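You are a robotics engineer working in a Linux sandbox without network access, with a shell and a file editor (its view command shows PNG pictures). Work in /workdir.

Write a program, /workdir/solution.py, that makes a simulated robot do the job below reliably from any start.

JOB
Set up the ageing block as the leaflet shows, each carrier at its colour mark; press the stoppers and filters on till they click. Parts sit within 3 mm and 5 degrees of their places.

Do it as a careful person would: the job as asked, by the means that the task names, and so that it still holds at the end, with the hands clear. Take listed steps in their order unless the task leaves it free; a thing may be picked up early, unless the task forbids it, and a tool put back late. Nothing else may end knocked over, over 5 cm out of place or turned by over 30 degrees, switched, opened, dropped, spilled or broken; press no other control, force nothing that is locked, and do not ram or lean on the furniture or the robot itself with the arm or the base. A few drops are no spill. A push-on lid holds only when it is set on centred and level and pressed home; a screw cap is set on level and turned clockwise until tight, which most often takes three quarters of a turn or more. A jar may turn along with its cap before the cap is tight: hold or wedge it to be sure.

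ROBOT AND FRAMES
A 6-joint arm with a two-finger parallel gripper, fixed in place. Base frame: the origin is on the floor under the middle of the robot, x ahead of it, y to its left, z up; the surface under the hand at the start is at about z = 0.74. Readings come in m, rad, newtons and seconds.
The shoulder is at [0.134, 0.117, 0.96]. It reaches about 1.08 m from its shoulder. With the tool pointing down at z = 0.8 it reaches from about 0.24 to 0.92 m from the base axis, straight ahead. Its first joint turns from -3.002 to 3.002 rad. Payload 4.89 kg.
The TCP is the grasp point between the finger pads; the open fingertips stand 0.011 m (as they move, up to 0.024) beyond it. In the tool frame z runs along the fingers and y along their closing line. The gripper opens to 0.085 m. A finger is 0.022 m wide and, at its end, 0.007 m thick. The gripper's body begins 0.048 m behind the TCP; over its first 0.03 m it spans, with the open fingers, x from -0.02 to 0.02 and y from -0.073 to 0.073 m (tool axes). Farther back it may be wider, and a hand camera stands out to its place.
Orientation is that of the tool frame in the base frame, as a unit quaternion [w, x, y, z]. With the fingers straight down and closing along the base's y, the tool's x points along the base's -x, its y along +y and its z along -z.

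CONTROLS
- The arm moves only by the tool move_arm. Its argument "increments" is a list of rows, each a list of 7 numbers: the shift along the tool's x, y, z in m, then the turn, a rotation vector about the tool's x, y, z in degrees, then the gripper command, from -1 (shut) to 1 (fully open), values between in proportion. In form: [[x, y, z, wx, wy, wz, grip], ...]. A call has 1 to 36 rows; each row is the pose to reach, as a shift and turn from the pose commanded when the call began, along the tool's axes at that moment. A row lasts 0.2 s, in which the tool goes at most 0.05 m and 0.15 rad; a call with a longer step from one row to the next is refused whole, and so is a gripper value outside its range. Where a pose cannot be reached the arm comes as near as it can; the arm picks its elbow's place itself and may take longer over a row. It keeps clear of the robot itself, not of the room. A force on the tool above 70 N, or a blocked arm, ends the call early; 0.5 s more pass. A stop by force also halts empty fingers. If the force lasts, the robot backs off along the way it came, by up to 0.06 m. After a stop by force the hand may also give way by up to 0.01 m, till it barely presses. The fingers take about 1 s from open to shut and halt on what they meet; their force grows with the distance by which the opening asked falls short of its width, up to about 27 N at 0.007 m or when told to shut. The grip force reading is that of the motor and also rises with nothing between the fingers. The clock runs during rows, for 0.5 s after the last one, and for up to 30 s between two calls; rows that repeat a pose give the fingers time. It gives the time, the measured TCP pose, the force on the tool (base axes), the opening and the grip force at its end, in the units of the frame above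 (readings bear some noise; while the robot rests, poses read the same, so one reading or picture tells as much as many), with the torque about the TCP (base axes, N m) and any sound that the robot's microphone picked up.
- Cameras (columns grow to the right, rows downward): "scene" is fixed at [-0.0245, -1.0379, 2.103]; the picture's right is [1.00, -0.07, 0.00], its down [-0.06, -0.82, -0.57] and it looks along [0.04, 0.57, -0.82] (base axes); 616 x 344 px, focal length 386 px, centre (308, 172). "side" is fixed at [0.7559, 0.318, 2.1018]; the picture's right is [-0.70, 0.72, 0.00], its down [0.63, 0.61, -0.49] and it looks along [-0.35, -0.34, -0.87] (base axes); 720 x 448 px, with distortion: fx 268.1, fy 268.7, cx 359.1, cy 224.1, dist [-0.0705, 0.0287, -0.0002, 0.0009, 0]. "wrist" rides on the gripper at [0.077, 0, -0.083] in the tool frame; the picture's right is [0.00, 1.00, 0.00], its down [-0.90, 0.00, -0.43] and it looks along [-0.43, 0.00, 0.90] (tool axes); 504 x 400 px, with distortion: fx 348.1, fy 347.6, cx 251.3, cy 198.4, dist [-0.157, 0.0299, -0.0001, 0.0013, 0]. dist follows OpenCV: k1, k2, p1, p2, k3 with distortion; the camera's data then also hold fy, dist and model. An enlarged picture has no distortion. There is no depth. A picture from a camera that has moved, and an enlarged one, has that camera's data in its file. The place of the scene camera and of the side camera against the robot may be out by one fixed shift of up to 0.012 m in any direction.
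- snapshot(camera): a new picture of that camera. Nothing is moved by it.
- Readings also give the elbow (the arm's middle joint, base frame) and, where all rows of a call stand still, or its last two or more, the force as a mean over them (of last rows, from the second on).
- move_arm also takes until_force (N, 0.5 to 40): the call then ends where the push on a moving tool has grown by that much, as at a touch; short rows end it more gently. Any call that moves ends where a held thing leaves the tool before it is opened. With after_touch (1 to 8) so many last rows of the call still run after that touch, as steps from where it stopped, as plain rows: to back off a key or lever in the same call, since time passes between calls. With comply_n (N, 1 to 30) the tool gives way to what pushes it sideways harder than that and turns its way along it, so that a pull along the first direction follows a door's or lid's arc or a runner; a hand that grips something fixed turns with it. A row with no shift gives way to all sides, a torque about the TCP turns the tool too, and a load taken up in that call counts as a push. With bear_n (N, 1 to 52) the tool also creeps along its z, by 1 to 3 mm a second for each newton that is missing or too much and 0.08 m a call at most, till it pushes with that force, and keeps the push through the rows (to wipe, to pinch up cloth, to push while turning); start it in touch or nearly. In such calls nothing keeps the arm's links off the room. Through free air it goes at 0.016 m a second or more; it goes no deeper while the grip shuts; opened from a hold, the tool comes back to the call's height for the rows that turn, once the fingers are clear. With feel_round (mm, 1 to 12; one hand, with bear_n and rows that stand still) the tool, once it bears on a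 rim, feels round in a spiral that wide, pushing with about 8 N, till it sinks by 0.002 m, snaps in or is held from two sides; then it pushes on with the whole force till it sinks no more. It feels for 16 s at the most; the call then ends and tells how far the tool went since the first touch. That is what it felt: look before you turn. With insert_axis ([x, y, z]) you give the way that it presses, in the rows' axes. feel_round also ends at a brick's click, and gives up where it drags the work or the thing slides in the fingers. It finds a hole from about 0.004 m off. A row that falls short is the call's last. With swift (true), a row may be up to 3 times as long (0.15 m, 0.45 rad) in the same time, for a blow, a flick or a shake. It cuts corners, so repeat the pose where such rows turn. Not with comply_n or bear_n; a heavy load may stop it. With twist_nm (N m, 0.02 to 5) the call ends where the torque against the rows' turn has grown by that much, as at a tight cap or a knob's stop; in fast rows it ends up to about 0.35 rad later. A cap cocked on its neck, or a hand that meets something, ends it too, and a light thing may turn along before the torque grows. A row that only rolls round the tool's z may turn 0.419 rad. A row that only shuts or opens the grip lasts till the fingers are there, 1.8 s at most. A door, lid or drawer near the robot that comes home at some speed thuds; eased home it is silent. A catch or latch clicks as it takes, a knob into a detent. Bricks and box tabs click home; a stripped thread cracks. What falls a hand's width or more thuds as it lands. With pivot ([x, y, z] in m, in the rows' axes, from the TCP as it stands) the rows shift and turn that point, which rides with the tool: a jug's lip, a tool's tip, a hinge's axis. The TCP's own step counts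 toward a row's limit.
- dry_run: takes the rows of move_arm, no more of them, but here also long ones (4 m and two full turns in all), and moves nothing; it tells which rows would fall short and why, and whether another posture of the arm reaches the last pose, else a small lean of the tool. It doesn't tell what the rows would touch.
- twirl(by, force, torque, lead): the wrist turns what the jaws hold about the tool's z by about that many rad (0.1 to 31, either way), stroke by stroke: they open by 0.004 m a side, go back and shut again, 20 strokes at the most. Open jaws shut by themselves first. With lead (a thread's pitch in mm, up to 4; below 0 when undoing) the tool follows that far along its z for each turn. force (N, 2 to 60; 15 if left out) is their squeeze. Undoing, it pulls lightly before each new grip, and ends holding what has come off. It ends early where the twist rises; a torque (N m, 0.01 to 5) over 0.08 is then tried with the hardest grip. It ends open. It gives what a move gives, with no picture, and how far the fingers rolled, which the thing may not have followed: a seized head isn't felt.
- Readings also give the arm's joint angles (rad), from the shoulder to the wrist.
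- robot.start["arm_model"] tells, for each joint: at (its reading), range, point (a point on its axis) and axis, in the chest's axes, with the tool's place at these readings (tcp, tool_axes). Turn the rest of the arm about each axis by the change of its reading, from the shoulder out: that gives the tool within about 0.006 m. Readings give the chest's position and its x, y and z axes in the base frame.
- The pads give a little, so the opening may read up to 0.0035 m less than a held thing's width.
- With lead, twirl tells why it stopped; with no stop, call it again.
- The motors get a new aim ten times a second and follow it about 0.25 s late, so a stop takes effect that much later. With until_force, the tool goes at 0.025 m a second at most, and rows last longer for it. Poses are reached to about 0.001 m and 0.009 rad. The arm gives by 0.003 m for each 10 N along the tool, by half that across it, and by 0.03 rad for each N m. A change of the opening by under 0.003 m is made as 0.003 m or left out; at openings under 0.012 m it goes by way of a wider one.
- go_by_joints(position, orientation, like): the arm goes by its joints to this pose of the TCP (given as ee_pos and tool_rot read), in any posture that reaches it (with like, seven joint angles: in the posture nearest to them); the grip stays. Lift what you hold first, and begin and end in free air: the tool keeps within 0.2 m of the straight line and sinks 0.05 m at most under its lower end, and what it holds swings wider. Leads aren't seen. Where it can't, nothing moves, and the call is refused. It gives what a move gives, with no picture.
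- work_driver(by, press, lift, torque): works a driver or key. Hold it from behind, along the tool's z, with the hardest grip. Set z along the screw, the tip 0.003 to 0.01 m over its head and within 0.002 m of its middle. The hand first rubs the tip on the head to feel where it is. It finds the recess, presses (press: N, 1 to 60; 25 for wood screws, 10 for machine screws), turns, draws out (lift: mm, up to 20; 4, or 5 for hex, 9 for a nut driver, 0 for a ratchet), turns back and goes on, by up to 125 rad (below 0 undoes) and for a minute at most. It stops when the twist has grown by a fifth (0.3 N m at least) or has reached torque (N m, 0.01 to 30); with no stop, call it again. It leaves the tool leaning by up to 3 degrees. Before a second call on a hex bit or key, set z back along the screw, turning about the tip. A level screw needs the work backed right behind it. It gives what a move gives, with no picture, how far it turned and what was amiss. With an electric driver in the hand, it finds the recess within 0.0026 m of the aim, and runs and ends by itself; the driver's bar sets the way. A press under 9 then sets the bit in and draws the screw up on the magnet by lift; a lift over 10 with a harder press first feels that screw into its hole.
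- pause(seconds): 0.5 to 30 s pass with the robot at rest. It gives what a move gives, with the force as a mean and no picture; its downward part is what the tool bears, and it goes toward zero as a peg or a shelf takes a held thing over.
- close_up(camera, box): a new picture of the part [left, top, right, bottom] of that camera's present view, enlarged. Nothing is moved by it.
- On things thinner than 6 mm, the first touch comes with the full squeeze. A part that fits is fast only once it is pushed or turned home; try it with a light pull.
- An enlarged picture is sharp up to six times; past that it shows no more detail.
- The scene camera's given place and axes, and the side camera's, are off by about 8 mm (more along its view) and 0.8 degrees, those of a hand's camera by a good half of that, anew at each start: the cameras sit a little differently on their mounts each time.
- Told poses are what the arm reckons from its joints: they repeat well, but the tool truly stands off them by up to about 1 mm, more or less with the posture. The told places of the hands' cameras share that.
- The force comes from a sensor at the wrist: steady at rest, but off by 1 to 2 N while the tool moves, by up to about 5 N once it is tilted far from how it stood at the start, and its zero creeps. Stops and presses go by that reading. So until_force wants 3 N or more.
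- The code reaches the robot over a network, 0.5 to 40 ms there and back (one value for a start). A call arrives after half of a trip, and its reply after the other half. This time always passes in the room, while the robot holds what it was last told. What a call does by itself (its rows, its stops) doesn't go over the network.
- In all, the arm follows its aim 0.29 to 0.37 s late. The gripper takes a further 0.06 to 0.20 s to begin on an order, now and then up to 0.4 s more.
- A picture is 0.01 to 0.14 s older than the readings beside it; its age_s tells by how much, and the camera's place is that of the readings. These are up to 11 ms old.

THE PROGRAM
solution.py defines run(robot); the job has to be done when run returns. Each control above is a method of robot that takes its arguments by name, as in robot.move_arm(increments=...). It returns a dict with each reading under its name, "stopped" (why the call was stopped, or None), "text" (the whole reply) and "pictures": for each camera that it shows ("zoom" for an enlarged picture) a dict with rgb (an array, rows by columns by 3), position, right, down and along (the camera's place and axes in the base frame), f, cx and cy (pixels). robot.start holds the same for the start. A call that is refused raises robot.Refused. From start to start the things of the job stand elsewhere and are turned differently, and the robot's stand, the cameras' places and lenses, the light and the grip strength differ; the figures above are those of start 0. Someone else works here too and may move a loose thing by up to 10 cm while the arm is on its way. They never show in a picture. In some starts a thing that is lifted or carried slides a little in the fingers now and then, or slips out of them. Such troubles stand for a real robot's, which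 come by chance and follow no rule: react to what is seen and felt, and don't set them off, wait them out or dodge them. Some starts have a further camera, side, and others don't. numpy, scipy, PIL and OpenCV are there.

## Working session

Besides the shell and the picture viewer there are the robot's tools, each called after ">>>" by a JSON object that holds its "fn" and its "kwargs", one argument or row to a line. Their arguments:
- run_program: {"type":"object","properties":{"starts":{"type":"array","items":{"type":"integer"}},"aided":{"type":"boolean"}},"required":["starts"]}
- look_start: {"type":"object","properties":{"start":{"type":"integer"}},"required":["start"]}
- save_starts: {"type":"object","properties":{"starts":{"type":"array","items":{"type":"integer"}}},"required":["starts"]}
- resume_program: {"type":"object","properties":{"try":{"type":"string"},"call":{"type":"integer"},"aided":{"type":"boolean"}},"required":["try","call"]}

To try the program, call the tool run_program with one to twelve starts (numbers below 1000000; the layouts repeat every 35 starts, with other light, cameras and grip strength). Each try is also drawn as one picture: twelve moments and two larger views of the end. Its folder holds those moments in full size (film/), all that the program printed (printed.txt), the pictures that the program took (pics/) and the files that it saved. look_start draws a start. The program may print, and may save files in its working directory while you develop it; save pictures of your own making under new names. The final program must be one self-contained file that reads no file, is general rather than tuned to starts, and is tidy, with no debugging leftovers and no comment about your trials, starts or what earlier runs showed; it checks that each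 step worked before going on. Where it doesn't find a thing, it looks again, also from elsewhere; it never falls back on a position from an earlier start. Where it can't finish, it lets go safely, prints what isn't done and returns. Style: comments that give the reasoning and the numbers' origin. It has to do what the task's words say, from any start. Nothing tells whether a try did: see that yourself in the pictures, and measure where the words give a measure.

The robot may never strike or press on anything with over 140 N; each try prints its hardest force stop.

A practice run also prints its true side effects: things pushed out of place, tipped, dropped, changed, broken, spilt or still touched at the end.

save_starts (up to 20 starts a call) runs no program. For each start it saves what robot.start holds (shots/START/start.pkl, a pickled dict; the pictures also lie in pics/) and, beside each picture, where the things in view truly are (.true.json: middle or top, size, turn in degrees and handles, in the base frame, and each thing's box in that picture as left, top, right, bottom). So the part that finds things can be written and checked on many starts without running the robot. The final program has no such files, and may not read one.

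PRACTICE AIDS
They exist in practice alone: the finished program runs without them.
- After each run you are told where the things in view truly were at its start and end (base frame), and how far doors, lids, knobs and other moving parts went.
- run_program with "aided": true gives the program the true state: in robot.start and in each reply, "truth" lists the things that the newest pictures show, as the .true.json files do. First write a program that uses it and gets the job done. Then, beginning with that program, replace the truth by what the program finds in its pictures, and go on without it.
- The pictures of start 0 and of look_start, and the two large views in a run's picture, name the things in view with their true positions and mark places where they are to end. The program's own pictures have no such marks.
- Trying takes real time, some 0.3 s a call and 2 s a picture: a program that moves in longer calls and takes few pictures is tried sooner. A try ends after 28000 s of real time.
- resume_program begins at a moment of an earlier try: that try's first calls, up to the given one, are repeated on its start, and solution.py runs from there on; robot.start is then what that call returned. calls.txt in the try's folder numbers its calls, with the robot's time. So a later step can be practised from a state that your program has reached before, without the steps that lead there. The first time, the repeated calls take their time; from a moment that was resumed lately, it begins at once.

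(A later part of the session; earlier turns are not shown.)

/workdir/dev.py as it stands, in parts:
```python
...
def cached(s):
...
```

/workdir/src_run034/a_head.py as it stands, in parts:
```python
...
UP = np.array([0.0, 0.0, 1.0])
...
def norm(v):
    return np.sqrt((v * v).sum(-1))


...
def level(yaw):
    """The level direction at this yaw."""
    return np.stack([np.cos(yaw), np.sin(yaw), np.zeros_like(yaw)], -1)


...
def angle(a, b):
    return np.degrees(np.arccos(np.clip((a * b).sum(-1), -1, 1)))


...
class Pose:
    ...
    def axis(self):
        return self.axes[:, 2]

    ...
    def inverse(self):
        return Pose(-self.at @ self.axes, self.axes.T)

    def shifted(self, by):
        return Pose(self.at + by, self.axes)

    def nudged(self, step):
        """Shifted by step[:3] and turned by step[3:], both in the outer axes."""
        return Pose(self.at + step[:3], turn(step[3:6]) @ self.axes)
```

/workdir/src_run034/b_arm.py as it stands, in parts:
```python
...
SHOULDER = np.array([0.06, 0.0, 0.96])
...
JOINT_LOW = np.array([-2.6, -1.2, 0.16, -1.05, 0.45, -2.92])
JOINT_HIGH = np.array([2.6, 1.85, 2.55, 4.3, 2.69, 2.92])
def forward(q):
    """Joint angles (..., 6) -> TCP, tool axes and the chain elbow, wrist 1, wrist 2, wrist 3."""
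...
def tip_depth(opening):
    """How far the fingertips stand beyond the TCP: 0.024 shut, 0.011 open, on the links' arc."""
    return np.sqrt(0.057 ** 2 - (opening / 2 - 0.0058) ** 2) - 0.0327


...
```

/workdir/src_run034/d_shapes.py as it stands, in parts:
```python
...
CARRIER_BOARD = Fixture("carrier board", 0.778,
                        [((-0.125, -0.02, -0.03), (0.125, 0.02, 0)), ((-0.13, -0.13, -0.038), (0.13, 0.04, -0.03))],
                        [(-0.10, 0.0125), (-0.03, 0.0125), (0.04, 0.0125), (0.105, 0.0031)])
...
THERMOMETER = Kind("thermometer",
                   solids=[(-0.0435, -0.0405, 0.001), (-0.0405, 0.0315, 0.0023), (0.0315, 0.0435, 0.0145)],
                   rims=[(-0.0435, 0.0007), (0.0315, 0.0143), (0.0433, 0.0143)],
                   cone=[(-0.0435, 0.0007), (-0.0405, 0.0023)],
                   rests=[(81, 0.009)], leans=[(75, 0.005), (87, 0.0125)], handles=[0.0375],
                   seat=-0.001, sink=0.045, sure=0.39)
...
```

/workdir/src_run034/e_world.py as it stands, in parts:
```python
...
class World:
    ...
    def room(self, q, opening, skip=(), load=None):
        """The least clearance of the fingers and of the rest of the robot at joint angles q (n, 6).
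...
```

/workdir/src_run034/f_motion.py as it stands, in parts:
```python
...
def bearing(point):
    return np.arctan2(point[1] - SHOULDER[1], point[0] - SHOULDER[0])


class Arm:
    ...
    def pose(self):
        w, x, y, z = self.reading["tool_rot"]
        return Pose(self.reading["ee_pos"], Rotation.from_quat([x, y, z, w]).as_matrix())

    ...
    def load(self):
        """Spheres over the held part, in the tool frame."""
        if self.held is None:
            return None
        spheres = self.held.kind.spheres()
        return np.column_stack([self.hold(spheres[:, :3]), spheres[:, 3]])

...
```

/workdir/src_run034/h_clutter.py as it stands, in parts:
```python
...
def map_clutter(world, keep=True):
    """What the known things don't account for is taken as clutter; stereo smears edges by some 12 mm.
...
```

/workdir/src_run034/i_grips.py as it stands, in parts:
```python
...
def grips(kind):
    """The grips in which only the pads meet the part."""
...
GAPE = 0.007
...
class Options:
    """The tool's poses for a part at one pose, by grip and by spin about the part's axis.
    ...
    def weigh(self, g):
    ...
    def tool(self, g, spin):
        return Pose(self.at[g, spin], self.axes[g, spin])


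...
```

View /workdir/runs/034_start44/film.png

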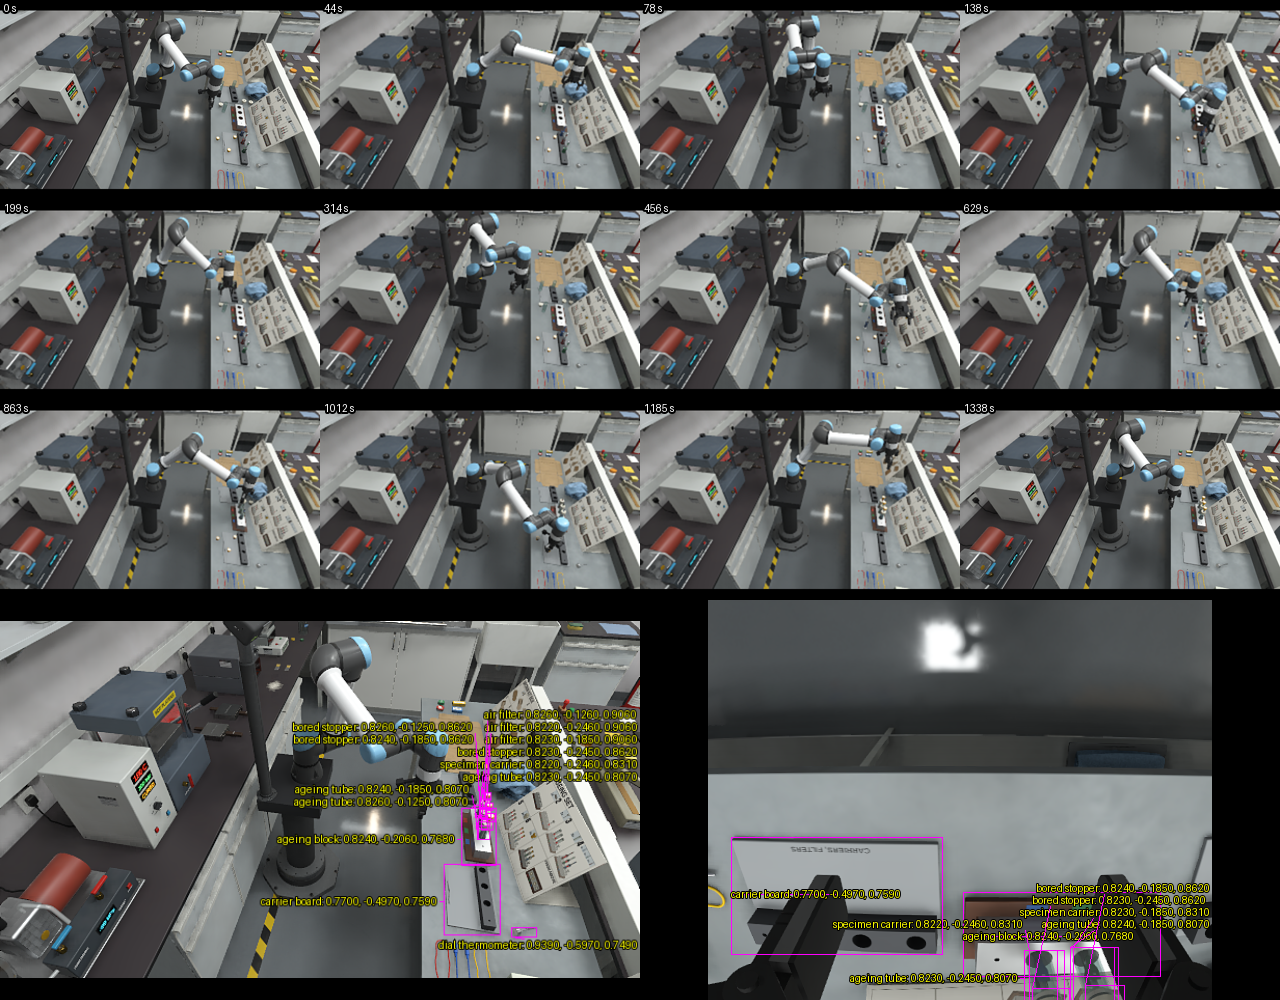

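```bash
cd /workdir && ls -d runs/*_start9 runs/*_start44; grep -i "thermo" runs/0*_start9/log.txt | tail -12; python3 - <<'E'
import json,glob,numpy as np
# distance of all parts from the shoulder over saved starts
import os
rows=[]
for d in sorted(glob.glob('shots/*'),key=lambda s:int(s.split('/')[1])):
    seen={}
    for f in glob.glob(d+'/**/*.true.json',recursive=True):
        T=json.load(open(f)); T=T if isinstance(T,list) else T.get('things',T)
        for t in T:
            if t['name'] in('ageing tube','bored stopper','air filter','dial thermometer','specimen carrier'):
                c=t.get('centre') or t.get('middle'); seen[(t['name'],tuple(np.round(c,3)))]=t
    r=sorted([(round(float(np.hypot(k[1][0]-.06,k[1][1])),3),k[0][-7:]) for k in seen])[::-1][:2]
    print(d,len(seen),r)
E
```

```text
runs/009_start9
runs/017_start9
runs/034_start44
364 hover thermometer [0.738] 0.0004243 True [n005]
369 grip thermometer 0.012 0.012 None 42.8 [ 0.4 -0.9 -0.8] 
369 taken thermometer 0.6979 [-0.463  1.817 -0.059] [0. 0. 0.] [n006]
382 set down thermometer [ 0.243 -0.049  0.735] stopped in row 7: the force on the tool changed by as much as was asked; the commanded pose now lies on the row's line, as far along as the tool got 
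392 inspect thermometer 0.5723 [0.722 0.021 0.757] 81.43 0.001337 
398 inspect thermometer 0.5752 [0.722 0.021 0.758] 81.65 0.0007862 
398 plan thermometer 2.926 True -30 51.65 30 
411 hover thermometer [0.893] 0.0004598 True [n007]
416 grip thermometer 0.0283 0.029 -30 42.5 [-2.   1.4 -0.3] 
416 taken thermometer 0.802 [-0.031  0.453 -0.04 ] [ 0.011 -0.001 -0.01 ] [n008]
425 held thermometer 0.8178 [-0.132 -0.518  1.244] [ 0.699 -1.468  1.034] first 0.8178 other 0.8178 [n009]
448 sits thermometer [0.962 0.958] [-1.33   0.237 -0.084] 0.6507 [n011]
shots/0 13 [(0.976, 'mometer'), (0.921, 'carrier')]
shots/1 13 [(0.889, ' filter'), (0.872, 'carrier')]
shots/2 13 [(1.039, 'mometer'), (0.889, ' filter')]
shots/3 13 [(1.001, ' filter'), (0.882, 'carrier')]
shots/4 13 [(0.847, 'stopper'), (0.813, ' filter')]
shots/5 13 [(0.925, 'mometer'), (0.852, ' filter')]
shots/6 13 [(0.927, 'ng tube'), (0.848, 'ng tube')]
shots/7 13 [(0.859, 'carrier'), (0.841, ' filter')]
shots/8 13 [(0.891, ' filter'), (0.797, 'mometer')]
shots/9 13 [(1.063, 'mometer'), (0.926, 'carrier')]
shots/10 13 [(0.967, ' filter'), (0.886, ' filter')]
shots/11 13 [(1.018, 'mometer'), (0.917, 'carrier')]
shots/12 13 [(1.039, 'mometer'), (0.941, ' filter')]
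shots/13 13 [(0.862, ' filter'), (0.815, ' filter')]
shots/14 13 [(0.988, ' filter'), (0.897, 'mometer')]
shots/15 13 [(0.978, ' filter'), (0.933, ' filter')]
shots/16 13 [(0.844, ' filter'), (0.826, 'stopper')]
shots/17 13 [(0.968, ' filter'), (0.926, 'carrier')]
shots/18 13 [(1.03, ' filter'), (0.923, 'carrier')]
shots/19 13 [(1.069, 'mometer'), (1.046, ' filter')]
shots/20 13 [(0.983, ' filter'), (0.88, 'carrier')]
shots/21 13 [(0.886, ' filter'), (0.843, ' filter')]
shots/22 12 [(0.975, 'mometer'), (0.963, ' filter')]
shots/23 13 [(0.837, 'ng tube'), (0.827, ' filter')]
shots/24 13 [(0.983, ' filter'), (0.959, 'mometer')]
shots/25 13 [(1.041, 'mometer'), (0.974, ' filter')]
shots/26 13 [(0.926, 'carrier'), (0.88, 'carrier')]
shots/27 13 [(0.96, 'stopper'), (0.924, 'ng tube')]
shots/28 13 [(1.051, ' filter'), (0.956, 'carrier')]
shots/29 13 [(0.967, ' filter'), (0.967, ' filter')]
shots/30 13 [(1.001, ' filter'), (0.898, 'ng tube')]
shots/31 13 [(1.006, 'mometer'), (0.919, ' filter')]
shots/32 13 [(0.979, ' filter'), (0.924, 'mometer')]
shots/33 13 [(0.845, 'stopper'), (0.837, 'ng tube')]
shots/34 13 [(0.957, ' filter'), (0.885, ' filter')]
```

```bash
cd /workdir && python3 - <<'E'
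import pickle
s=pickle.load(open('shots/9/start.pkl','rb'))
print(s['arm_model']); print(s['ee_pos'])
E
```

```text
{'at': [0.07522, -0.02653, 0.0, 1.82177, 1.79542, 1.5708, 0.0754], 'range': [[-2.96706, 2.96706], [-1.65806, 1.95477], [0.0, 0.0], [0.03491, 2.86234], [-1.15192, 4.76475], [-2.96706, 2.96706], [-3.05433, 3.05433]], 'point': [[0.06, 0.0, 0.0], [0.0496, 0.1376, 0.0], [0.0496, 0.1376, 0.0], [0.0482, 0.0061, 0.4249], [0.4293, 0.0348, 0.3376], [0.4198, 0.1615, 0.3376], [0.5195, 0.169, 0.2376]], 'axis': [[0.0, 0.0, 1.0], [-0.0751, 0.9972, 0.0], [0.0, 0.0, 0.0], [-0.0751, 0.9972, 0.0], [0.0751, -0.9972, 0.0], [-0.9972, -0.0751, -0.0001], [0.0001, 0.0, -1.0]], 'slides': [False, False, False, False, False, False, False], 'tcp': [0.5195, 0.169, 0.0956], 'tool_axes': [[-1.0, 0.0002, -0.0001], [0.0002, 1.0, 0.0], [0.0001, 0.0, -1.0]]}
[0.5197, 0.1689, 1.0555]
```

```bash
cd /workdir && cat > t44.py <<'E'
from dev import *
w,cloud=cached(9); w.cloud=cloud; map_clutter(w)
th=[p for p in w.parts if p.kind is THERMOMETER][0]
print(th.pose.at,th.pose.axis,bearing(th.pose.at))
def show(w,label):
    o=Options(w,th,th.pose,0.05)
    print(label,'grips',len(o.grips),'reachable',np.isfinite(o.ease).sum(),'bench ok',np.isfinite(o.cost).sum())
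    for g in range(len(o.grips)): o.weigh(g)
    print('  free',np.isfinite(o.cost).sum())
    for g,s in zip(*np.nonzero(np.isfinite(o.ease))):
        t=o.tool(g,s)
        if np.isfinite(o.cost[g,s]) or 1:
            fr=w.room(o.q[g,s][None],o.grips[g].width+2*GAPE,(th,))
            print('   ',g,s,'w',o.grips[g].width,'tilt %.0f'%angle(t.axis,-UP),'q',o.q[g,s],'above q2 %.2f'%o.above[g,s,2],'cost %.1f'%o.cost[g,s],np.round(np.array(fr).ravel()*1000,1)) if np.isfinite(o.cost[g,s]) else None
show(w,'with clutter')
for d in (0.001,0.002,0.003):
    p0=th.pose; th.pose=p0.shifted(d*level(bearing(p0.at))); show(w,f'+{d}'); th.pose=p0
E
python3 t44.py
```

```text
[ 0.9379 -0.5978  0.75  ] [-0.8894 -0.4298  0.156 ] -0.5978257471282211
with clutter grips 999 reachable 1746 bench ok 36
  free 0
+0.001 grips 999 reachable 1708 bench ok 32
  free 0
+0.002 grips 999 reachable 1674 bench ok 30
  free 0
+0.003 grips 999 reachable 1638 bench ok 30
  free 0
```

```bash
cd /workdir && cat > t44.py <<'E'
from dev import *
w,cloud=cached(9); w.cloud=cloud; map_clutter(w)
th=[p for p in w.parts if p.kind is THERMOMETER][0]
print(th.pose.at,th.pose.axis,bearing(th.pose.at))
w.parts=[th]
o=Options(w,th,th.pose,0.05)
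for g,s in zip(*np.nonzero(np.isfinite(o.cost))):
    t=o.tool(g,s); wd=o.grips[g].width
    fr=[np.array(w.room(q[None],wd+2*GAPE,(th,))).ravel()*1000 for q in (o.q[g,s],o.above[g,s])]
    c=w.clutter; w.clutter=None; f2=np.array(w.room(o.q[g,s][None],wd+2*GAPE,(th,))).ravel()*1000; w.clutter=c
    print(g,s,'w',wd,'gc %.1f'%o.grips[g].cost,'tilt %.0f'%angle(t.axis,-UP),'dir',t.axis.round(2),'q',o.q[g,s].round(2),'above q2 %.2f'%o.above[g,s,2],'cost %.1f'%o.cost[g,s],np.round(fr,1).ravel(),f2.round(1))
print(w.fixtures[CARRIER_BOARD].at, w.fixtures[CARRIER_BOARD].axes[:,0])
E
python3 t44.py; ls runs/034_start44/pics | wc -l; sed -n 20,47p runs/034_start44/log.txt
```

```text
[ 0.9379 -0.5978  0.75  ] [-0.8894 -0.4298  0.156 ] -0.5978257471282211
233 5 w 0.029 gc 1.2 tilt 37 dir [ 0.27 -0.54 -0.8 ] q [-0.7   1.54  0.19  2.34  1.81  1.82] above q2 0.23 cost 3.4 [-1.2 28.  43.7 32. ] [-1.2 32. ]
238 5 w 0.029 gc 2.1 tilt 37 dir [ 0.27 -0.54 -0.8 ] q [-0.7   1.52  0.24  2.36  1.81  1.81] above q2 0.27 cost 3.0 [-1.  31.8 41.9 32. ] [-1. 32.]
247 5 w 0.029 gc 1.1 tilt 37 dir [ 0.38 -0.47 -0.8 ] q [-0.73  1.46  0.36  2.46  1.67  1.79] above q2 0.38 cost 2.6 [-1.2 32.  44.2 32. ] [-1.2 32. ]
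252 5 w 0.029 gc 0.7 tilt 37 dir [ 0.38 -0.47 -0.8 ] q [-0.73  1.46  0.38  2.48  1.67  1.79] above q2 0.40 cost 2.7 [-1.5 32.  42.1 32. ] [-1.5 32. ]
257 5 w 0.029 gc 1.1 tilt 37 dir [ 0.38 -0.47 -0.8 ] q [-0.74  1.45  0.4   2.49  1.66  1.78] above q2 0.42 cost 2.8 [-1.7 32.  40.1 32. ] [-1.7 32. ]
267 4 w 0.029 gc 1.9 tilt 32 dir [ 0.43 -0.31 -0.85] q [-0.77  1.53  0.18  2.25  1.49  1.8 ] above q2 0.19 cost 3.3 [-0.4 32.  48.8 32. ] [-0.4 32. ]
271 4 w 0.029 gc 1.5 tilt 32 dir [ 0.43 -0.31 -0.85] q [-0.77  1.49  0.24  2.28  1.49  1.79] above q2 0.25 cost 2.2 [ 1.  32.  47.6 32. ] [ 1. 32.]
276 4 w 0.029 gc 1.1 tilt 32 dir [ 0.43 -0.31 -0.85] q [-0.78  1.48  0.26  2.29  1.49  1.79] above q2 0.27 cost 2.5 [ 0.3 32.  45.4 32. ] [ 0.3 32. ]
281 4 w 0.029 gc 1.5 tilt 32 dir [ 0.43 -0.31 -0.85] q [-0.78  1.48  0.28  2.31  1.48  1.79] above q2 0.29 cost 2.8 [-0.5 32.  43.2 32. ] [-0.5 32. ]
291 4 w 0.029 gc 1.9 tilt 35 dir [ 0.53 -0.23 -0.82] q [-0.81  1.47  0.32  2.36  1.34  1.77] above q2 0.34 cost 2.8 [-0.6 32.  45.1 32. ] [-0.6 32. ]
295 4 w 0.029 gc 1.8 tilt 35 dir [ 0.53 -0.23 -0.82] q [-0.81  1.45  0.35  2.38  1.34  1.77] above q2 0.37 cost 2.1 [ 0.3 32.  43.7 32. ] [ 0.3 32. ]
300 4 w 0.029 gc 1.4 tilt 35 dir [ 0.53 -0.23 -0.82] q [-0.82  1.45  0.36  2.38  1.34  1.76] above q2 0.38 cost 2.8 [-0.9 32.  41.3 32. ] [-0.9 32. ]
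315 4 w 0.029 gc 1.9 tilt 39 dir [ 0.62 -0.14 -0.77] q [-0.84  1.46  0.37  2.42  1.2   1.75] above q2 0.40 cost 2.8 [-0.8 27.6 41.3 32. ] [-0.8 27.6]
319 4 w 0.029 gc 1.7 tilt 39 dir [ 0.62 -0.14 -0.77] q [-0.85  1.45  0.4   2.43  1.19  1.74] above q2 0.42 cost 2.6 [-0.4 27.9 39.6 32. ] [-0.4 27.9]
339 4 w 0.029 gc 2.2 tilt 44 dir [ 0.7  -0.06 -0.72] q [-0.88  1.48  0.37  2.45  1.05  1.72] above q2 0.41 cost 3.0 [-0.9 17.7 37.2 32. ] [-0.9 17.7]
343 4 w 0.029 gc 1.8 tilt 44 dir [ 0.7  -0.06 -0.72] q [-0.88  1.47  0.39  2.46  1.04  1.72] above q2 0.42 cost 3.2 [-1.1 17.7 35.3 32. ] [-1.1 17.7]
363 4 w 0.029 gc 2.2 tilt 50 dir [ 0.76  0.03 -0.64] q [-0.91  1.53  0.31  2.45  0.9   1.7 ] above q2 0.37 cost 3.5 [-6.   9.1 32.9 32. ] [-6.   9.1]
630 28 w 0.029 gc 2.2 tilt 50 dir [ 0.76  0.03 -0.64] q [-0.91  1.53  0.31  2.45  0.9  -1.44] above q2 0.37 cost 3.5 [-6.  18.8 32.9 32. ] [-6.  18.8]
649 28 w 0.029 gc 1.8 tilt 44 dir [ 0.7  -0.06 -0.72] q [-0.88  1.47  0.39  2.46  1.04 -1.42] above q2 0.42 cost 3.1 [-1.1 22.7 35.3 32. ] [-1.1 22.7]
654 28 w 0.029 gc 2.2 tilt 44 dir [ 0.7  -0.06 -0.72] q [-0.88  1.48  0.37  2.45  1.05 -1.42] above q2 0.41 cost 3.0 [-0.9 19.5 37.2 32. ] [-0.9 19.5]
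673 28 w 0.029 gc 1.7 tilt 39 dir [ 0.62 -0.14 -0.77] q [-0.85  1.45  0.4   2.43  1.19 -1.4 ] above q2 0.42 cost 2.5 [-0.4 23.9 39.6 32. ] [-0.4 23.9]
678 28 w 0.029 gc 1.9 tilt 39 dir [ 0.62 -0.14 -0.77] q [-0.84  1.46  0.37  2.42  1.2  -1.4 ] above q2 0.40 cost 2.8 [-0.8 21.5 41.3 32. ] [-0.8 21.5]
692 28 w 0.029 gc 1.4 tilt 35 dir [ 0.53 -0.23 -0.82] q [-0.82  1.45  0.36  2.38  1.34 -1.38] above q2 0.38 cost 2.7 [-0.9 30.4 41.3 32. ] [-0.9 30.4]
697 28 w 0.029 gc 1.8 tilt 35 dir [ 0.53 -0.23 -0.82] q [-0.81  1.45  0.35  2.38  1.34 -1.38] above q2 0.37 cost 2.0 [ 0.3 30.3 43.7 32. ] [ 0.3 30.3]
702 28 w 0.029 gc 1.9 tilt 35 dir [ 0.53 -0.23 -0.82] q [-0.81  1.47  0.32  2.36  1.34 -1.37] above q2 0.34 cost 2.7 [-0.6 28.5 45.1 32. ] [-0.6 28.5]
711 28 w 0.029 gc 1.5 tilt 32 dir [ 0.43 -0.31 -0.85] q [-0.78  1.48  0.28  2.31  1.48 -1.36] above q2 0.29 cost 2.8 [-0.5 32.  43.2 32. ] [-0.5 32. ]
716 28 w 0.029 gc 1.1 tilt 32 dir [ 0.43 -0.31 -0.85] q [-0.78  1.48  0.26  2.29  1.49 -1.35] above q2 0.27 cost 2.4 [ 0.3 32.  45.4 32. ] [ 0.3 32. ]
721 28 w 0.029 gc 1.5 tilt 32 dir [ 0.43 -0.31 -0.85] q [-0.77  1.49  0.24  2.28  1.49 -1.35] above q2 0.25 cost 2.2 [ 1.  32.  47.6 32. ] [ 1. 32.]
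726 28 w 0.029 gc 1.9 tilt 32 dir [ 0.43 -0.31 -0.85] q [-0.77  1.53  0.18  2.25  1.49 -1.34] above q2 0.19 cost 3.2 [-0.4 32.  48.8 32. ] [-0.4 32. ]
735 29 w 0.029 gc 1.1 tilt 37 dir [ 0.38 -0.47 -0.8 ] q [-0.74  1.45  0.4   2.49  1.66 -1.36] above q2 0.42 cost 2.8 [-1.7 32.  40.1 32. ] [-1.7 32. ]
740 29 w 0.029 gc 0.7 tilt 37 dir [ 0.38 -0.47 -0.8 ] q [-0.73  1.46  0.38  2.48  1.67 -1.36] above q2 0.40 cost 2.6 [-1.5 32.  42.1 32. ] [-1.5 32. ]
745 29 w 0.029 gc 1.1 tilt 37 dir [ 0.38 -0.47 -0.8 ] q [-0.73  1.46  0.36  2.46  1.67 -1.35] above q2 0.38 cost 2.5 [-1.2 32.  44.2 32. ] [-1.2 32. ]
754 29 w 0.029 gc 2.1 tilt 37 dir [ 0.27 -0.54 -0.8 ] q [-0.7   1.52  0.24  2.36  1.81 -1.33] above q2 0.27 cost 3.0 [-1.  32.  41.9 32. ] [-1. 32.]
759 29 w 0.029 gc 1.2 tilt 37 dir [ 0.27 -0.54 -0.8 ] q [-0.7   1.54  0.19  2.34  1.81 -1.32] above q2 0.23 cost 3.3 [-1.2 32.  43.7 32. ] [-1.2 32. ]
997 30 w 0.011999999999999997 gc 1.5 tilt 46 dir [ 0.21 -0.68 -0.7 ] q [-0.65  1.59  0.16  2.45  2.    0.25] above q2 0.24 cost 2.1 [  8.5 -10.4  54.7  32. ] [  8.5 -10.4]
998 6 w 0.011999999999999997 gc 1.5 tilt 46 dir [ 0.21 -0.68 -0.7 ] q [-0.65  1.59  0.16  2.45  2.   -2.89] above q2 0.24 cost 2.3 [ 8.5 20.8 54.7 32. ] [ 8.5 20.8]
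[ 0.8139 -0.4984  0.7781] [-0.0012 -1.      0.    ]
602
199 inspect tube 1.043 [ 0.707 -0.145  0.797] 0.2721 0.001322 
199 candidate tube 0.8905 [0.688 0.121 0.803] 
212 inspect tube 1.048 [0.687 0.121 0.804] 0.08081 0.001815 
212 doubtful tube 0.5469 [0.802 0.146 0.802] 
247 inspect tube 0.9472 [0.801 0.148 0.804] 0.2462 0.002972 
247 doubtful thermometer 0.3792 [ 0.939 -0.599  0.745] 
264 inspect thermometer 0.5743 [ 0.941 -0.597  0.749] 80.82 0.005597 
270 inspect thermometer 0.5978 [ 0.94  -0.597  0.75 ] 81.23 0.001248 
270 TROUBLE there is no way to get hold of the thermometer 
283 inspect thermometer 0.5603 [ 0.94  -0.597  0.75 ] 81.18 0.0005751 
283 TROUBLE there is no way to get hold of the thermometer 
323 gone carrier 0.2291 
323 candidate carrier 0.6372 [ 0.815 -0.539  0.824] 
345 inspect carrier 0.8471 [ 0.816 -0.537  0.824] 0.09018 0.002621 
352 inspect thermometer 0.5635 [ 0.94  -0.597  0.75 ] 81.75 0.00108 
352 plan carrier 0.007742 False 0 0.138 8.538e-07 
362 hover carrier [0.92] 0.0007868 True [n001]
367 grip carrier 0.0079 0.008 0 30.6 [0.5 1.4 0.6] 
367 taken carrier 0.6834 [-0.848 -0.021 -0.01 ] [-0.067  0.003 -0.125] [0. 0.] [n002]
377 set down carrier [0.166 0.043 0.828] stopped in row 5: the force on the tool changed by as much as was asked; the commanded pose now lies on the row's line, as far along as the tool got 
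387 inspect carrier 0.869 [ 0.713 -0.32   0.816] 0.09791 0.001334 
394 inspect thermometer 0.5781 [ 0.941 -0.597  0.749] 81.33 0.001273 
394 TROUBLE there is no way to get hold of the thermometer 
449 inspect thermometer 0.5316 [ 0.941 -0.598  0.749] 81.21 0.0005693 
449 TROUBLE there is no way to get hold of the thermometer 
507 inspect thermometer 0.52 [ 0.94  -0.598  0.749] 80.88 0.0006916 
507 TROUBLE there is no way to get hold of the thermometer 
522 inspect tube 0.9915 [0.801 0.148 0.805] 0.158 0.0002429 
```

```bash
cd /workdir && cat > margin.py <<'E'
from dev import *
import sys
rng=np.random.default_rng(0)
for s in range(35):
    w,cloud=cached(s); w.cloud=cloud; map_clutter(w)
    allp=list(w.parts); out=[]
    for p in allp:
        r=norm(p.pose.at[:2]-SHOULDER[:2])
        w.parts=[p]; p0=p.pose; cnt=[]
        for k in range(4 if r>0.95 else 1):
            p.pose=p0.nudged(np.r_[rng.normal(0,.001,2),rng.normal(0,.0005),0,0,rng.normal(0,.02)]) if k else p0
            o=Options(w,p,p.pose,0.05)
            order=np.argsort(o.cost.min(1)); n=0
            for g in order[:150]:
                if not np.isfinite(o.cost[g].min()) or n>=40: break
                o.weigh(g); n+=np.isfinite(o.cost[g]).sum()
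            cnt.append(int(n))
        p.pose=p0
        if min(cnt)<30: out.append((p.kind.name,round(float(r),3),round(float(angle(p0.axis,UP))),cnt))
    print(s,out,flush=True)
E
time python3 margin.py
```

```text
0 []
1 []
2 []
3 []
4 []
5 []
6 []
7 [('tube', 0.832, 91, [23])]
8 []
9 [('thermometer', 1.062, 81, [1, 2, 3, 2])]
10 []
11 [('thermometer', 1.018, 80, [21, 40, 38, 19])]
12 [('thermometer', 1.04, 80, [6, 6, 6, 6])]
13 []
14 []
15 []
16 []
17 []
18 []
19 [('thermometer', 1.07, 80, [3, 0, 0, 0])]
20 []
21 [('filter', 0.885, 180, [25])]
22 []
23 []
24 []
25 [('thermometer', 1.043, 81, [21, 17, 15, 3])]
26 []
27 []
28 []
29 []
30 []
31 []
32 []
33 []
34 []
real	1m2.864s
user	1m3.222s
sys	0m0.512s
```

```bash
cd /workdir && cat > t44.py <<'E'
from dev import *
for s in (9,19,12,25):
    w,cloud=cached(s); w.cloud=cloud; map_clutter(w)
    th=[p for p in w.parts if p.kind is THERMOMETER][0]
    print(s,th.pose.at,th.pose.axis,np.degrees(bearing(th.pose.at)))
    w.parts=[th]
    o=Options(w,th,th.pose,0.05)
    for g in (997,998):
        for sp in range(48):
            t=o.tool(g,sp); wd=o.grips[g].width
            if angle(t.axis,-UP)<80 and t.axis@level(bearing(th.pose.at))>0.1:
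                q,ok=inverse(t.at,t.axes)
                err=norm(forward(q)[0]-t.at)
                fr=np.array(w.room(q[None],wd+2*GAPE,(th,))).ravel()*1000
                print('  ',g,sp,'tilt %.0f'%angle(t.axis,-UP),'q',q.round(2),ok,'short %.1f'%(err*1000),fr.round(1))
E
python3 t44.py
```

```text
9 [ 0.9379 -0.5978  0.75  ] [-0.8894 -0.4298  0.156 ] -34.25289219470226
   997 26 tilt 17 q [-0.69  1.53  0.    1.71  1.82  0.38] False short 80.4 [-13.2  32. ]
   997 27 tilt 24 q [-0.68  1.56  0.    1.86  1.87  0.36] False short 53.3 [ 4.3 32. ]
   997 28 tilt 31 q [-0.67  1.59  0.    2.02  1.92  0.33] False short 29.8 [10.9 19.7]
   997 29 tilt 38 q [-0.66  1.63  0.    2.18  1.96  0.3 ] False short 10.8 [10.5  3.1]
   997 30 tilt 46 q [-0.65  1.59  0.16  2.45  2.    0.25] True short 0.0 [  8.5 -10.4]
   997 31 tilt 53 q [-0.64  1.56  0.32  2.71  2.04  0.19] True short 0.0 [  7.1 -15.6]
   997 32 tilt 60 q [-0.63  1.6   0.33  2.91  2.06  0.13] True short 0.0 [  5.9 -25.4]
   997 33 tilt 68 q [-0.63  1.7   0.24  3.06  2.08  0.06] True short 0.0 [ -0.1 -36.3]
   997 34 tilt 75 q [-0.63  1.86  0.    3.13  2.08 -0.01] False short 5.7 [-10.2 -73.2]
   998 2 tilt 17 q [-0.69  1.53  0.    1.71  1.82 -2.76] False short 80.4 [-13.2  32. ]
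   998 3 tilt 24 q [-0.68  1.56  0.    1.86  1.87 -2.78] False short 53.3 [ 4.3 32. ]
   998 4 tilt 31 q [-0.67  1.59  0.    2.02  1.92 -2.81] False short 29.8 [10.9 32. ]
   998 5 tilt 38 q [-0.66  1.63  0.    2.18  1.96 -2.85] False short 10.8 [10.5 32. ]
   998 6 tilt 46 q [-0.65  1.59  0.16  2.45  2.   -2.89] True short 0.0 [ 8.5 20.8]
   998 7 tilt 53 q [-0.64  1.56  0.32  2.71  2.04 -2.95] False short 0.0 [7.1 5.9]
   998 8 tilt 60 q [-0.63  1.6   0.33  2.91  2.06 -3.01] False short 0.0 [  5.9 -10.2]
   998 9 tilt 68 q [-0.63  1.7   0.24  3.06  2.08 -3.08] False short 0.0 [ -0.1 -35.2]
   998 10 tilt 75 q [-0.63  1.86  0.    3.13  2.08  3.13] False short 5.7 [-10.2 -73.2]
19 [ 0.8953 -0.6685  0.7487] [-0.512   0.8425  0.1678] -38.6702203401354
   997 14 tilt 75 q [-1.05  1.69  0.    1.42  0.27  1.46] False short 69.8 [-22.  -12.5]
   997 15 tilt 68 q [-1.04  1.66  0.    1.45  0.4   1.53] False short 72.3 [-19.5   0.8]
   997 16 tilt 60 q [-1.03  1.63  0.    1.46  0.52  1.57] False short 76.7 [-15.   12.2]
   997 17 tilt 53 q [-1.01  1.6   0.    1.46  0.65  1.6 ] False short 82.8 [-17.7  18.6]
   997 18 tilt 46 q [-0.98  1.58  0.    1.45  0.78  1.63] False short 90.4 [-18.1  24.6]
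   998 38 tilt 75 q [-1.05  1.69  0.    1.42  0.27 -1.68] False short 69.8 [-22. -47.]
   998 39 tilt 68 q [-1.04  1.66  0.    1.45  0.4  -1.62] False short 72.3 [-19.5 -30.4]
   998 40 tilt 60 q [-1.03  1.63  0.    1.46  0.52 -1.57] False short 76.7 [-15.  -21.2]
   998 41 tilt 53 q [-1.01  1.6   0.    1.46  0.65 -1.54] False short 82.8 [-17.7  -4.6]
   998 42 tilt 46 q [-0.98  1.58  0.    1.45  0.78 -1.51] False short 90.4 [-18.1  12.2]
12 [ 0.899  -0.6143  0.7491] [-0.1516 -0.9736  0.1707] -36.21090184290873
   997 25 tilt 12 q [-0.77  1.53  0.    1.73  1.63 -0.64] False short 81.5 [ 3.7 32. ]
   997 26 tilt 18 q [-0.8   1.55  0.    1.86  1.55 -0.66] False short 53.4 [12.3 32. ]
   997 27 tilt 24 q [-0.82  1.57  0.    1.98  1.46 -0.68] False short 28.2 [12.1 32. ]
   997 28 tilt 31 q [-0.84  1.6   0.    2.11  1.37 -0.68] False short 6.7 [10.9 32. ]
   997 29 tilt 39 q [-0.87  1.48  0.32  2.41  1.27 -0.68] True short 0.0 [ 9.3 32. ]
   997 30 tilt 46 q [-0.89  1.45  0.46  2.63  1.18 -0.66] True short 0.0 [ 7.9 20.6]
   997 31 tilt 53 q [-0.91  1.47  0.51  2.81  1.08 -0.63] True short 0.0 [6.5 1.6]
   997 32 tilt 60 q [-0.93  1.53  0.5   2.96  0.99 -0.58] True short 0.0 [  5.3 -17.6]
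   997 33 tilt 68 q [-0.95  1.62  0.39  3.08  0.91 -0.51] True short 0.0 [ -0.8 -36.6]
   997 34 tilt 75 q [-0.97  1.85  0.    3.07  0.84 -0.42] False short 2.3 [ -5.9 -72.6]
   998 1 tilt 12 q [-0.77  1.53  0.    1.73  1.63  2.5 ] False short 81.5 [ 3.7 32. ]
   998 2 tilt 18 q [-0.8   1.55  0.    1.86  1.55  2.48] False short 53.4 [12.3 32. ]
   998 3 tilt 24 q [-0.82  1.57  0.    1.98  1.46  2.47] False short 28.2 [12.1 32. ]
   998 4 tilt 31 q [-0.84  1.6   0.    2.11  1.37  2.46] False short 6.7 [10.9 32. ]
   998 5 tilt 39 q [-0.87  1.48  0.32  2.41  1.27  2.47] True short 0.0 [ 9.3 32. ]
   998 6 tilt 46 q [-0.89  1.45  0.46  2.63  1.18  2.48] True short 0.0 [ 7.9 32. ]
   998 7 tilt 53 q [-0.91  1.47  0.51  2.81  1.08  2.52] True short 0.0 [ 6.5 32. ]
   998 8 tilt 60 q [-0.93  1.53  0.5   2.96  0.99  2.56] True short 0.0 [5.3 6.6]
   998 9 tilt 68 q [-0.95  1.62  0.39  3.08  0.91  2.63] True short 0.0 [ -0.8 -33. ]
   998 10 tilt 75 q [-0.97  1.85  0.    3.07  0.84  2.72] False short 2.3 [ -5.9 -72.6]
25 [ 0.9548 -0.5355  0.7503] [0.4217 0.8916 0.1649] -30.89799012812117
   997 14 tilt 75 q [-0.71  1.57  0.63  3.5   1.27 -3.05] False short 0.0 [  4.3 -75.2]
   997 15 tilt 68 q [-0.71  1.49  0.71  3.36  1.26 -3.1 ] False short 0.0 [  5.3 -46.2]
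   997 16 tilt 60 q [-0.72  1.42  0.74  3.19  1.25 -3.14] False short 0.0 [ 6.4 -8.1]
   997 17 tilt 53 q [-0.72  1.38  0.73  2.99  1.25  3.1 ] False short 0.0 [ 7.6 22.9]
   997 18 tilt 46 q [-0.71  1.36  0.66  2.77  1.26  3.06] False short 0.0 [ 8.9 32. ]
   997 19 tilt 39 q [-0.71  1.38  0.53  2.52  1.28  3.02] False short 0.0 [10.3 32. ]
   997 20 tilt 31 q [-0.7   1.47  0.26  2.21  1.3   2.99] False short 0.0 [11.8 32. ]
   997 21 tilt 24 q [-0.7   1.56  0.    1.91  1.32  2.96] False short 19.9 [13. 32.]
   997 22 tilt 18 q [-0.69  1.53  0.    1.75  1.35  2.94] False short 50.6 [12.8 32. ]
   997 23 tilt 12 q [-0.68  1.51  0.    1.6   1.38  2.92] False short 84.4 [11.3 32. ]
   998 38 tilt 75 q [-0.71  1.57  0.63  3.5   1.27  0.09] True short 0.0 [  4.3 -75.2]
   998 39 tilt 68 q [-0.71  1.49  0.71  3.36  1.26  0.05] True short 0.0 [  5.3 -46.2]
   998 40 tilt 60 q [-0.72  1.42  0.74  3.19  1.25  0.  ] True short 0.0 [  6.4 -16.6]
   998 41 tilt 53 q [-0.72  1.38  0.73  2.99  1.25 -0.04] True short 0.0 [7.6 2.5]
   998 42 tilt 46 q [-0.71  1.36  0.66  2.77  1.26 -0.08] True short 0.0 [ 8.9 18.4]
   998 43 tilt 39 q [-0.71  1.38  0.53  2.52  1.28 -0.12] True short 0.0 [10.3 28.2]
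   998 44 tilt 31 q [-0.7   1.47  0.26  2.21  1.3  -0.15] True short 0.0 [11.8 32. ]
   998 45 tilt 24 q [-0.7   1.56  0.    1.91  1.32 -0.18] False short 19.9 [13. 32.]
   998 46 tilt 18 q [-0.69  1.53  0.    1.75  1.35 -0.2 ] False short 50.6 [12.8 32. ]
   998 47 tilt 12 q [-0.68  1.51  0.    1.6   1.38 -0.22] False short 84.4 [11.3 32. ]
```

```bash
cd /workdir && cat > t44.py <<'E'
import dev
from dev import *
W={}
for s in (9,19,12,25,11):
    w,cloud=cached(s); w.cloud=cloud; map_clutter(w)
    th=[p for p in w.parts if p.kind is THERMOMETER][0]; w.parts=[th]; W[s]=(w,th,th.pose)
def trial(label):
    out=[]
    for s,(w,th,p0) in W.items():
        rng=np.random.default_rng(1); cnt=[]
        for k in range(5):
            th.pose=p0.nudged(np.r_[rng.normal(0,.0015,2),rng.normal(0,.0005),0,0,rng.normal(0,.03)])
            o=Options(w,th,th.pose,0.05)
            for g in range(len(o.grips)): o.weigh(g)
            cnt.append(int(np.isfinite(o.cost).sum()))
        out.append((s,cnt))
    print(label,out,flush=True)
trial('base')
dev.GAPE=0.003; trial('gape3')
dev.GAPE=0.007
dev.JOINT_LOW[2]=0.07; dev.JOINT_LOW[5]=-3.02; dev.JOINT_HIGH[5]=3.02; trial('joints')
dev.GAPE=0.003; trial('joints+gape3')
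E
time python3 t44.py
```

```text
base [(9, [11, 1, 1, 1, 0]), (19, [5, 0, 0, 0, 3]), (12, [6, 6, 6, 6, 6]), (25, [19, 21, 24, 24, 17]), (11, [37, 20, 20, 21, 16])]
gape3 [(9, [21, 3, 7, 3, 2]), (19, [9, 0, 0, 0, 5]), (12, [6, 6, 6, 6, 6]), (25, [26, 25, 40, 34, 21]), (11, [56, 23, 33, 25, 23])]
joints [(9, [13, 2, 2, 1, 4]), (19, [18, 12, 13, 10, 12]), (12, [6, 6, 6, 6, 6]), (25, [25, 26, 28, 29, 27]), (11, [46, 21, 21, 21, 18])]
joints+gape3 [(9, [27, 4, 8, 5, 6]), (19, [24, 15, 15, 13, 18]), (12, [8, 6, 6, 6, 6]), (25, [44, 34, 46, 41, 33]), (11, [65, 24, 34, 25, 25])]
real	0m14.487s
user	0m14.581s
sys	0m0.164s
```

```bash
cd /workdir && cat > t44.py <<'E'
import dev
from dev import *
dev.JOINT_LOW[2]=0.04
for s in (19,):
    w,cloud=cached(s); w.cloud=cloud; map_clutter(w)
    th=[p for p in w.parts if p.kind is THERMOMETER][0]; w.parts=[th]
    o=Options(w,th,th.pose,0.05)
    rows=[]
    for g,sp in zip(*np.nonzero(np.isfinite(o.ease))):
        t=o.tool(g,sp); wd=o.grips[g].width
        fr=np.array(w.room(o.q[g,sp][None],wd+2*GAPE,(th,))).ravel()*1000
        fr2=np.array(w.room(o.q[g,sp][None],wd,(th,))).ravel()*1000
        if fr2[0]>-1 and fr2[1]>0: rows.append((angle(t.axis,-UP),g,sp,o.grips[g].cost,o.q[g,sp,2],o.above[g,sp,2],*fr,*fr2,*(o.grips[g].hold(0.0375*UP)-tip_depth(wd)*UP)*1000))
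    for r in sorted(rows): print('tilt %.0f g %d sp %d gc %.1f q2 %.2f %.2f open %.1f %.1f shut %.1f %.1f dial at %.0f %.0f %.0f'%r) if r[1]<500 else None
E
time python3 t44.py
```

```text
tilt 28 g 334 sp 0 gc 2.1 q2 0.12 0.11 open -1.4 32.0 shut 1.5 32.0 dial at 8 0 -1
tilt 28 g 335 sp 0 gc 1.3 q2 0.06 0.05 open -2.4 32.0 shut 0.1 32.0 dial at 8 0 -3
tilt 29 g 319 sp 47 gc 1.7 q2 0.12 0.10 open 1.4 32.0 shut 3.3 32.0 dial at -4 0 -1
tilt 29 g 324 sp 47 gc 1.3 q2 0.21 0.21 open -0.6 32.0 shut 1.0 32.0 dial at 0 0 -1
tilt 29 g 325 sp 47 gc 0.3 q2 0.18 0.18 open -2.7 32.0 shut -0.4 32.0 dial at 0 0 -3
tilt 35 g 339 sp 0 gc 2.2 q2 0.27 0.29 open 4.1 29.3 shut 6.4 29.3 dial at -8 0 -3
tilt 35 g 343 sp 0 gc 1.8 q2 0.34 0.36 open 3.1 29.0 shut 4.8 29.0 dial at -4 0 -1
tilt 35 g 344 sp 0 gc 0.6 q2 0.32 0.34 open 1.4 27.0 shut 3.6 27.0 dial at -4 0 -3
tilt 35 g 345 sp 0 gc 0.4 q2 0.30 0.32 open -0.3 25.0 shut 2.7 25.0 dial at -4 0 -6
tilt 35 g 346 sp 0 gc 0.4 q2 0.27 0.29 open -2.0 22.5 shut 1.8 22.5 dial at -4 0 -9
tilt 35 g 348 sp 0 gc 1.4 q2 0.38 0.40 open 0.5 26.7 shut 2.0 26.7 dial at 0 0 -1
tilt 35 g 349 sp 0 gc 0.2 q2 0.36 0.38 open -1.3 24.7 shut 0.9 24.7 dial at 0 0 -3
tilt 35 g 350 sp 0 gc 0.0 q2 0.34 0.36 open -3.0 22.7 shut -0.0 22.7 dial at 0 0 -6
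tilt 35 g 351 sp 0 gc 0.0 q2 0.31 0.34 open -4.8 20.2 shut -0.7 20.2 dial at 0 0 -9
tilt 35 g 353 sp 0 gc 1.8 q2 0.42 0.43 open -2.0 24.4 shut -0.8 24.4 dial at 4 0 -1
tilt 36 g 339 sp 47 gc 2.2 q2 0.40 0.41 open -1.8 27.7 shut 0.8 27.7 dial at -8 0 -3
tilt 36 g 340 sp 47 gc 1.2 q2 0.38 0.40 open -3.4 25.7 shut -0.1 25.7 dial at -8 0 -6
tilt 36 g 341 sp 47 gc 1.2 q2 0.35 0.37 open -4.8 23.3 shut -0.7 23.3 dial at -8 0 -9
tilt 36 g 342 sp 47 gc 1.2 q2 0.31 0.34 open -5.4 20.0 shut -0.6 20.0 dial at -8 0 -13
tilt 36 g 343 sp 47 gc 1.8 q2 0.45 0.46 open -2.3 27.4 shut -0.6 27.4 dial at -4 0 -1
real	0m3.304s
user	0m3.363s
sys	0m0.124s
```

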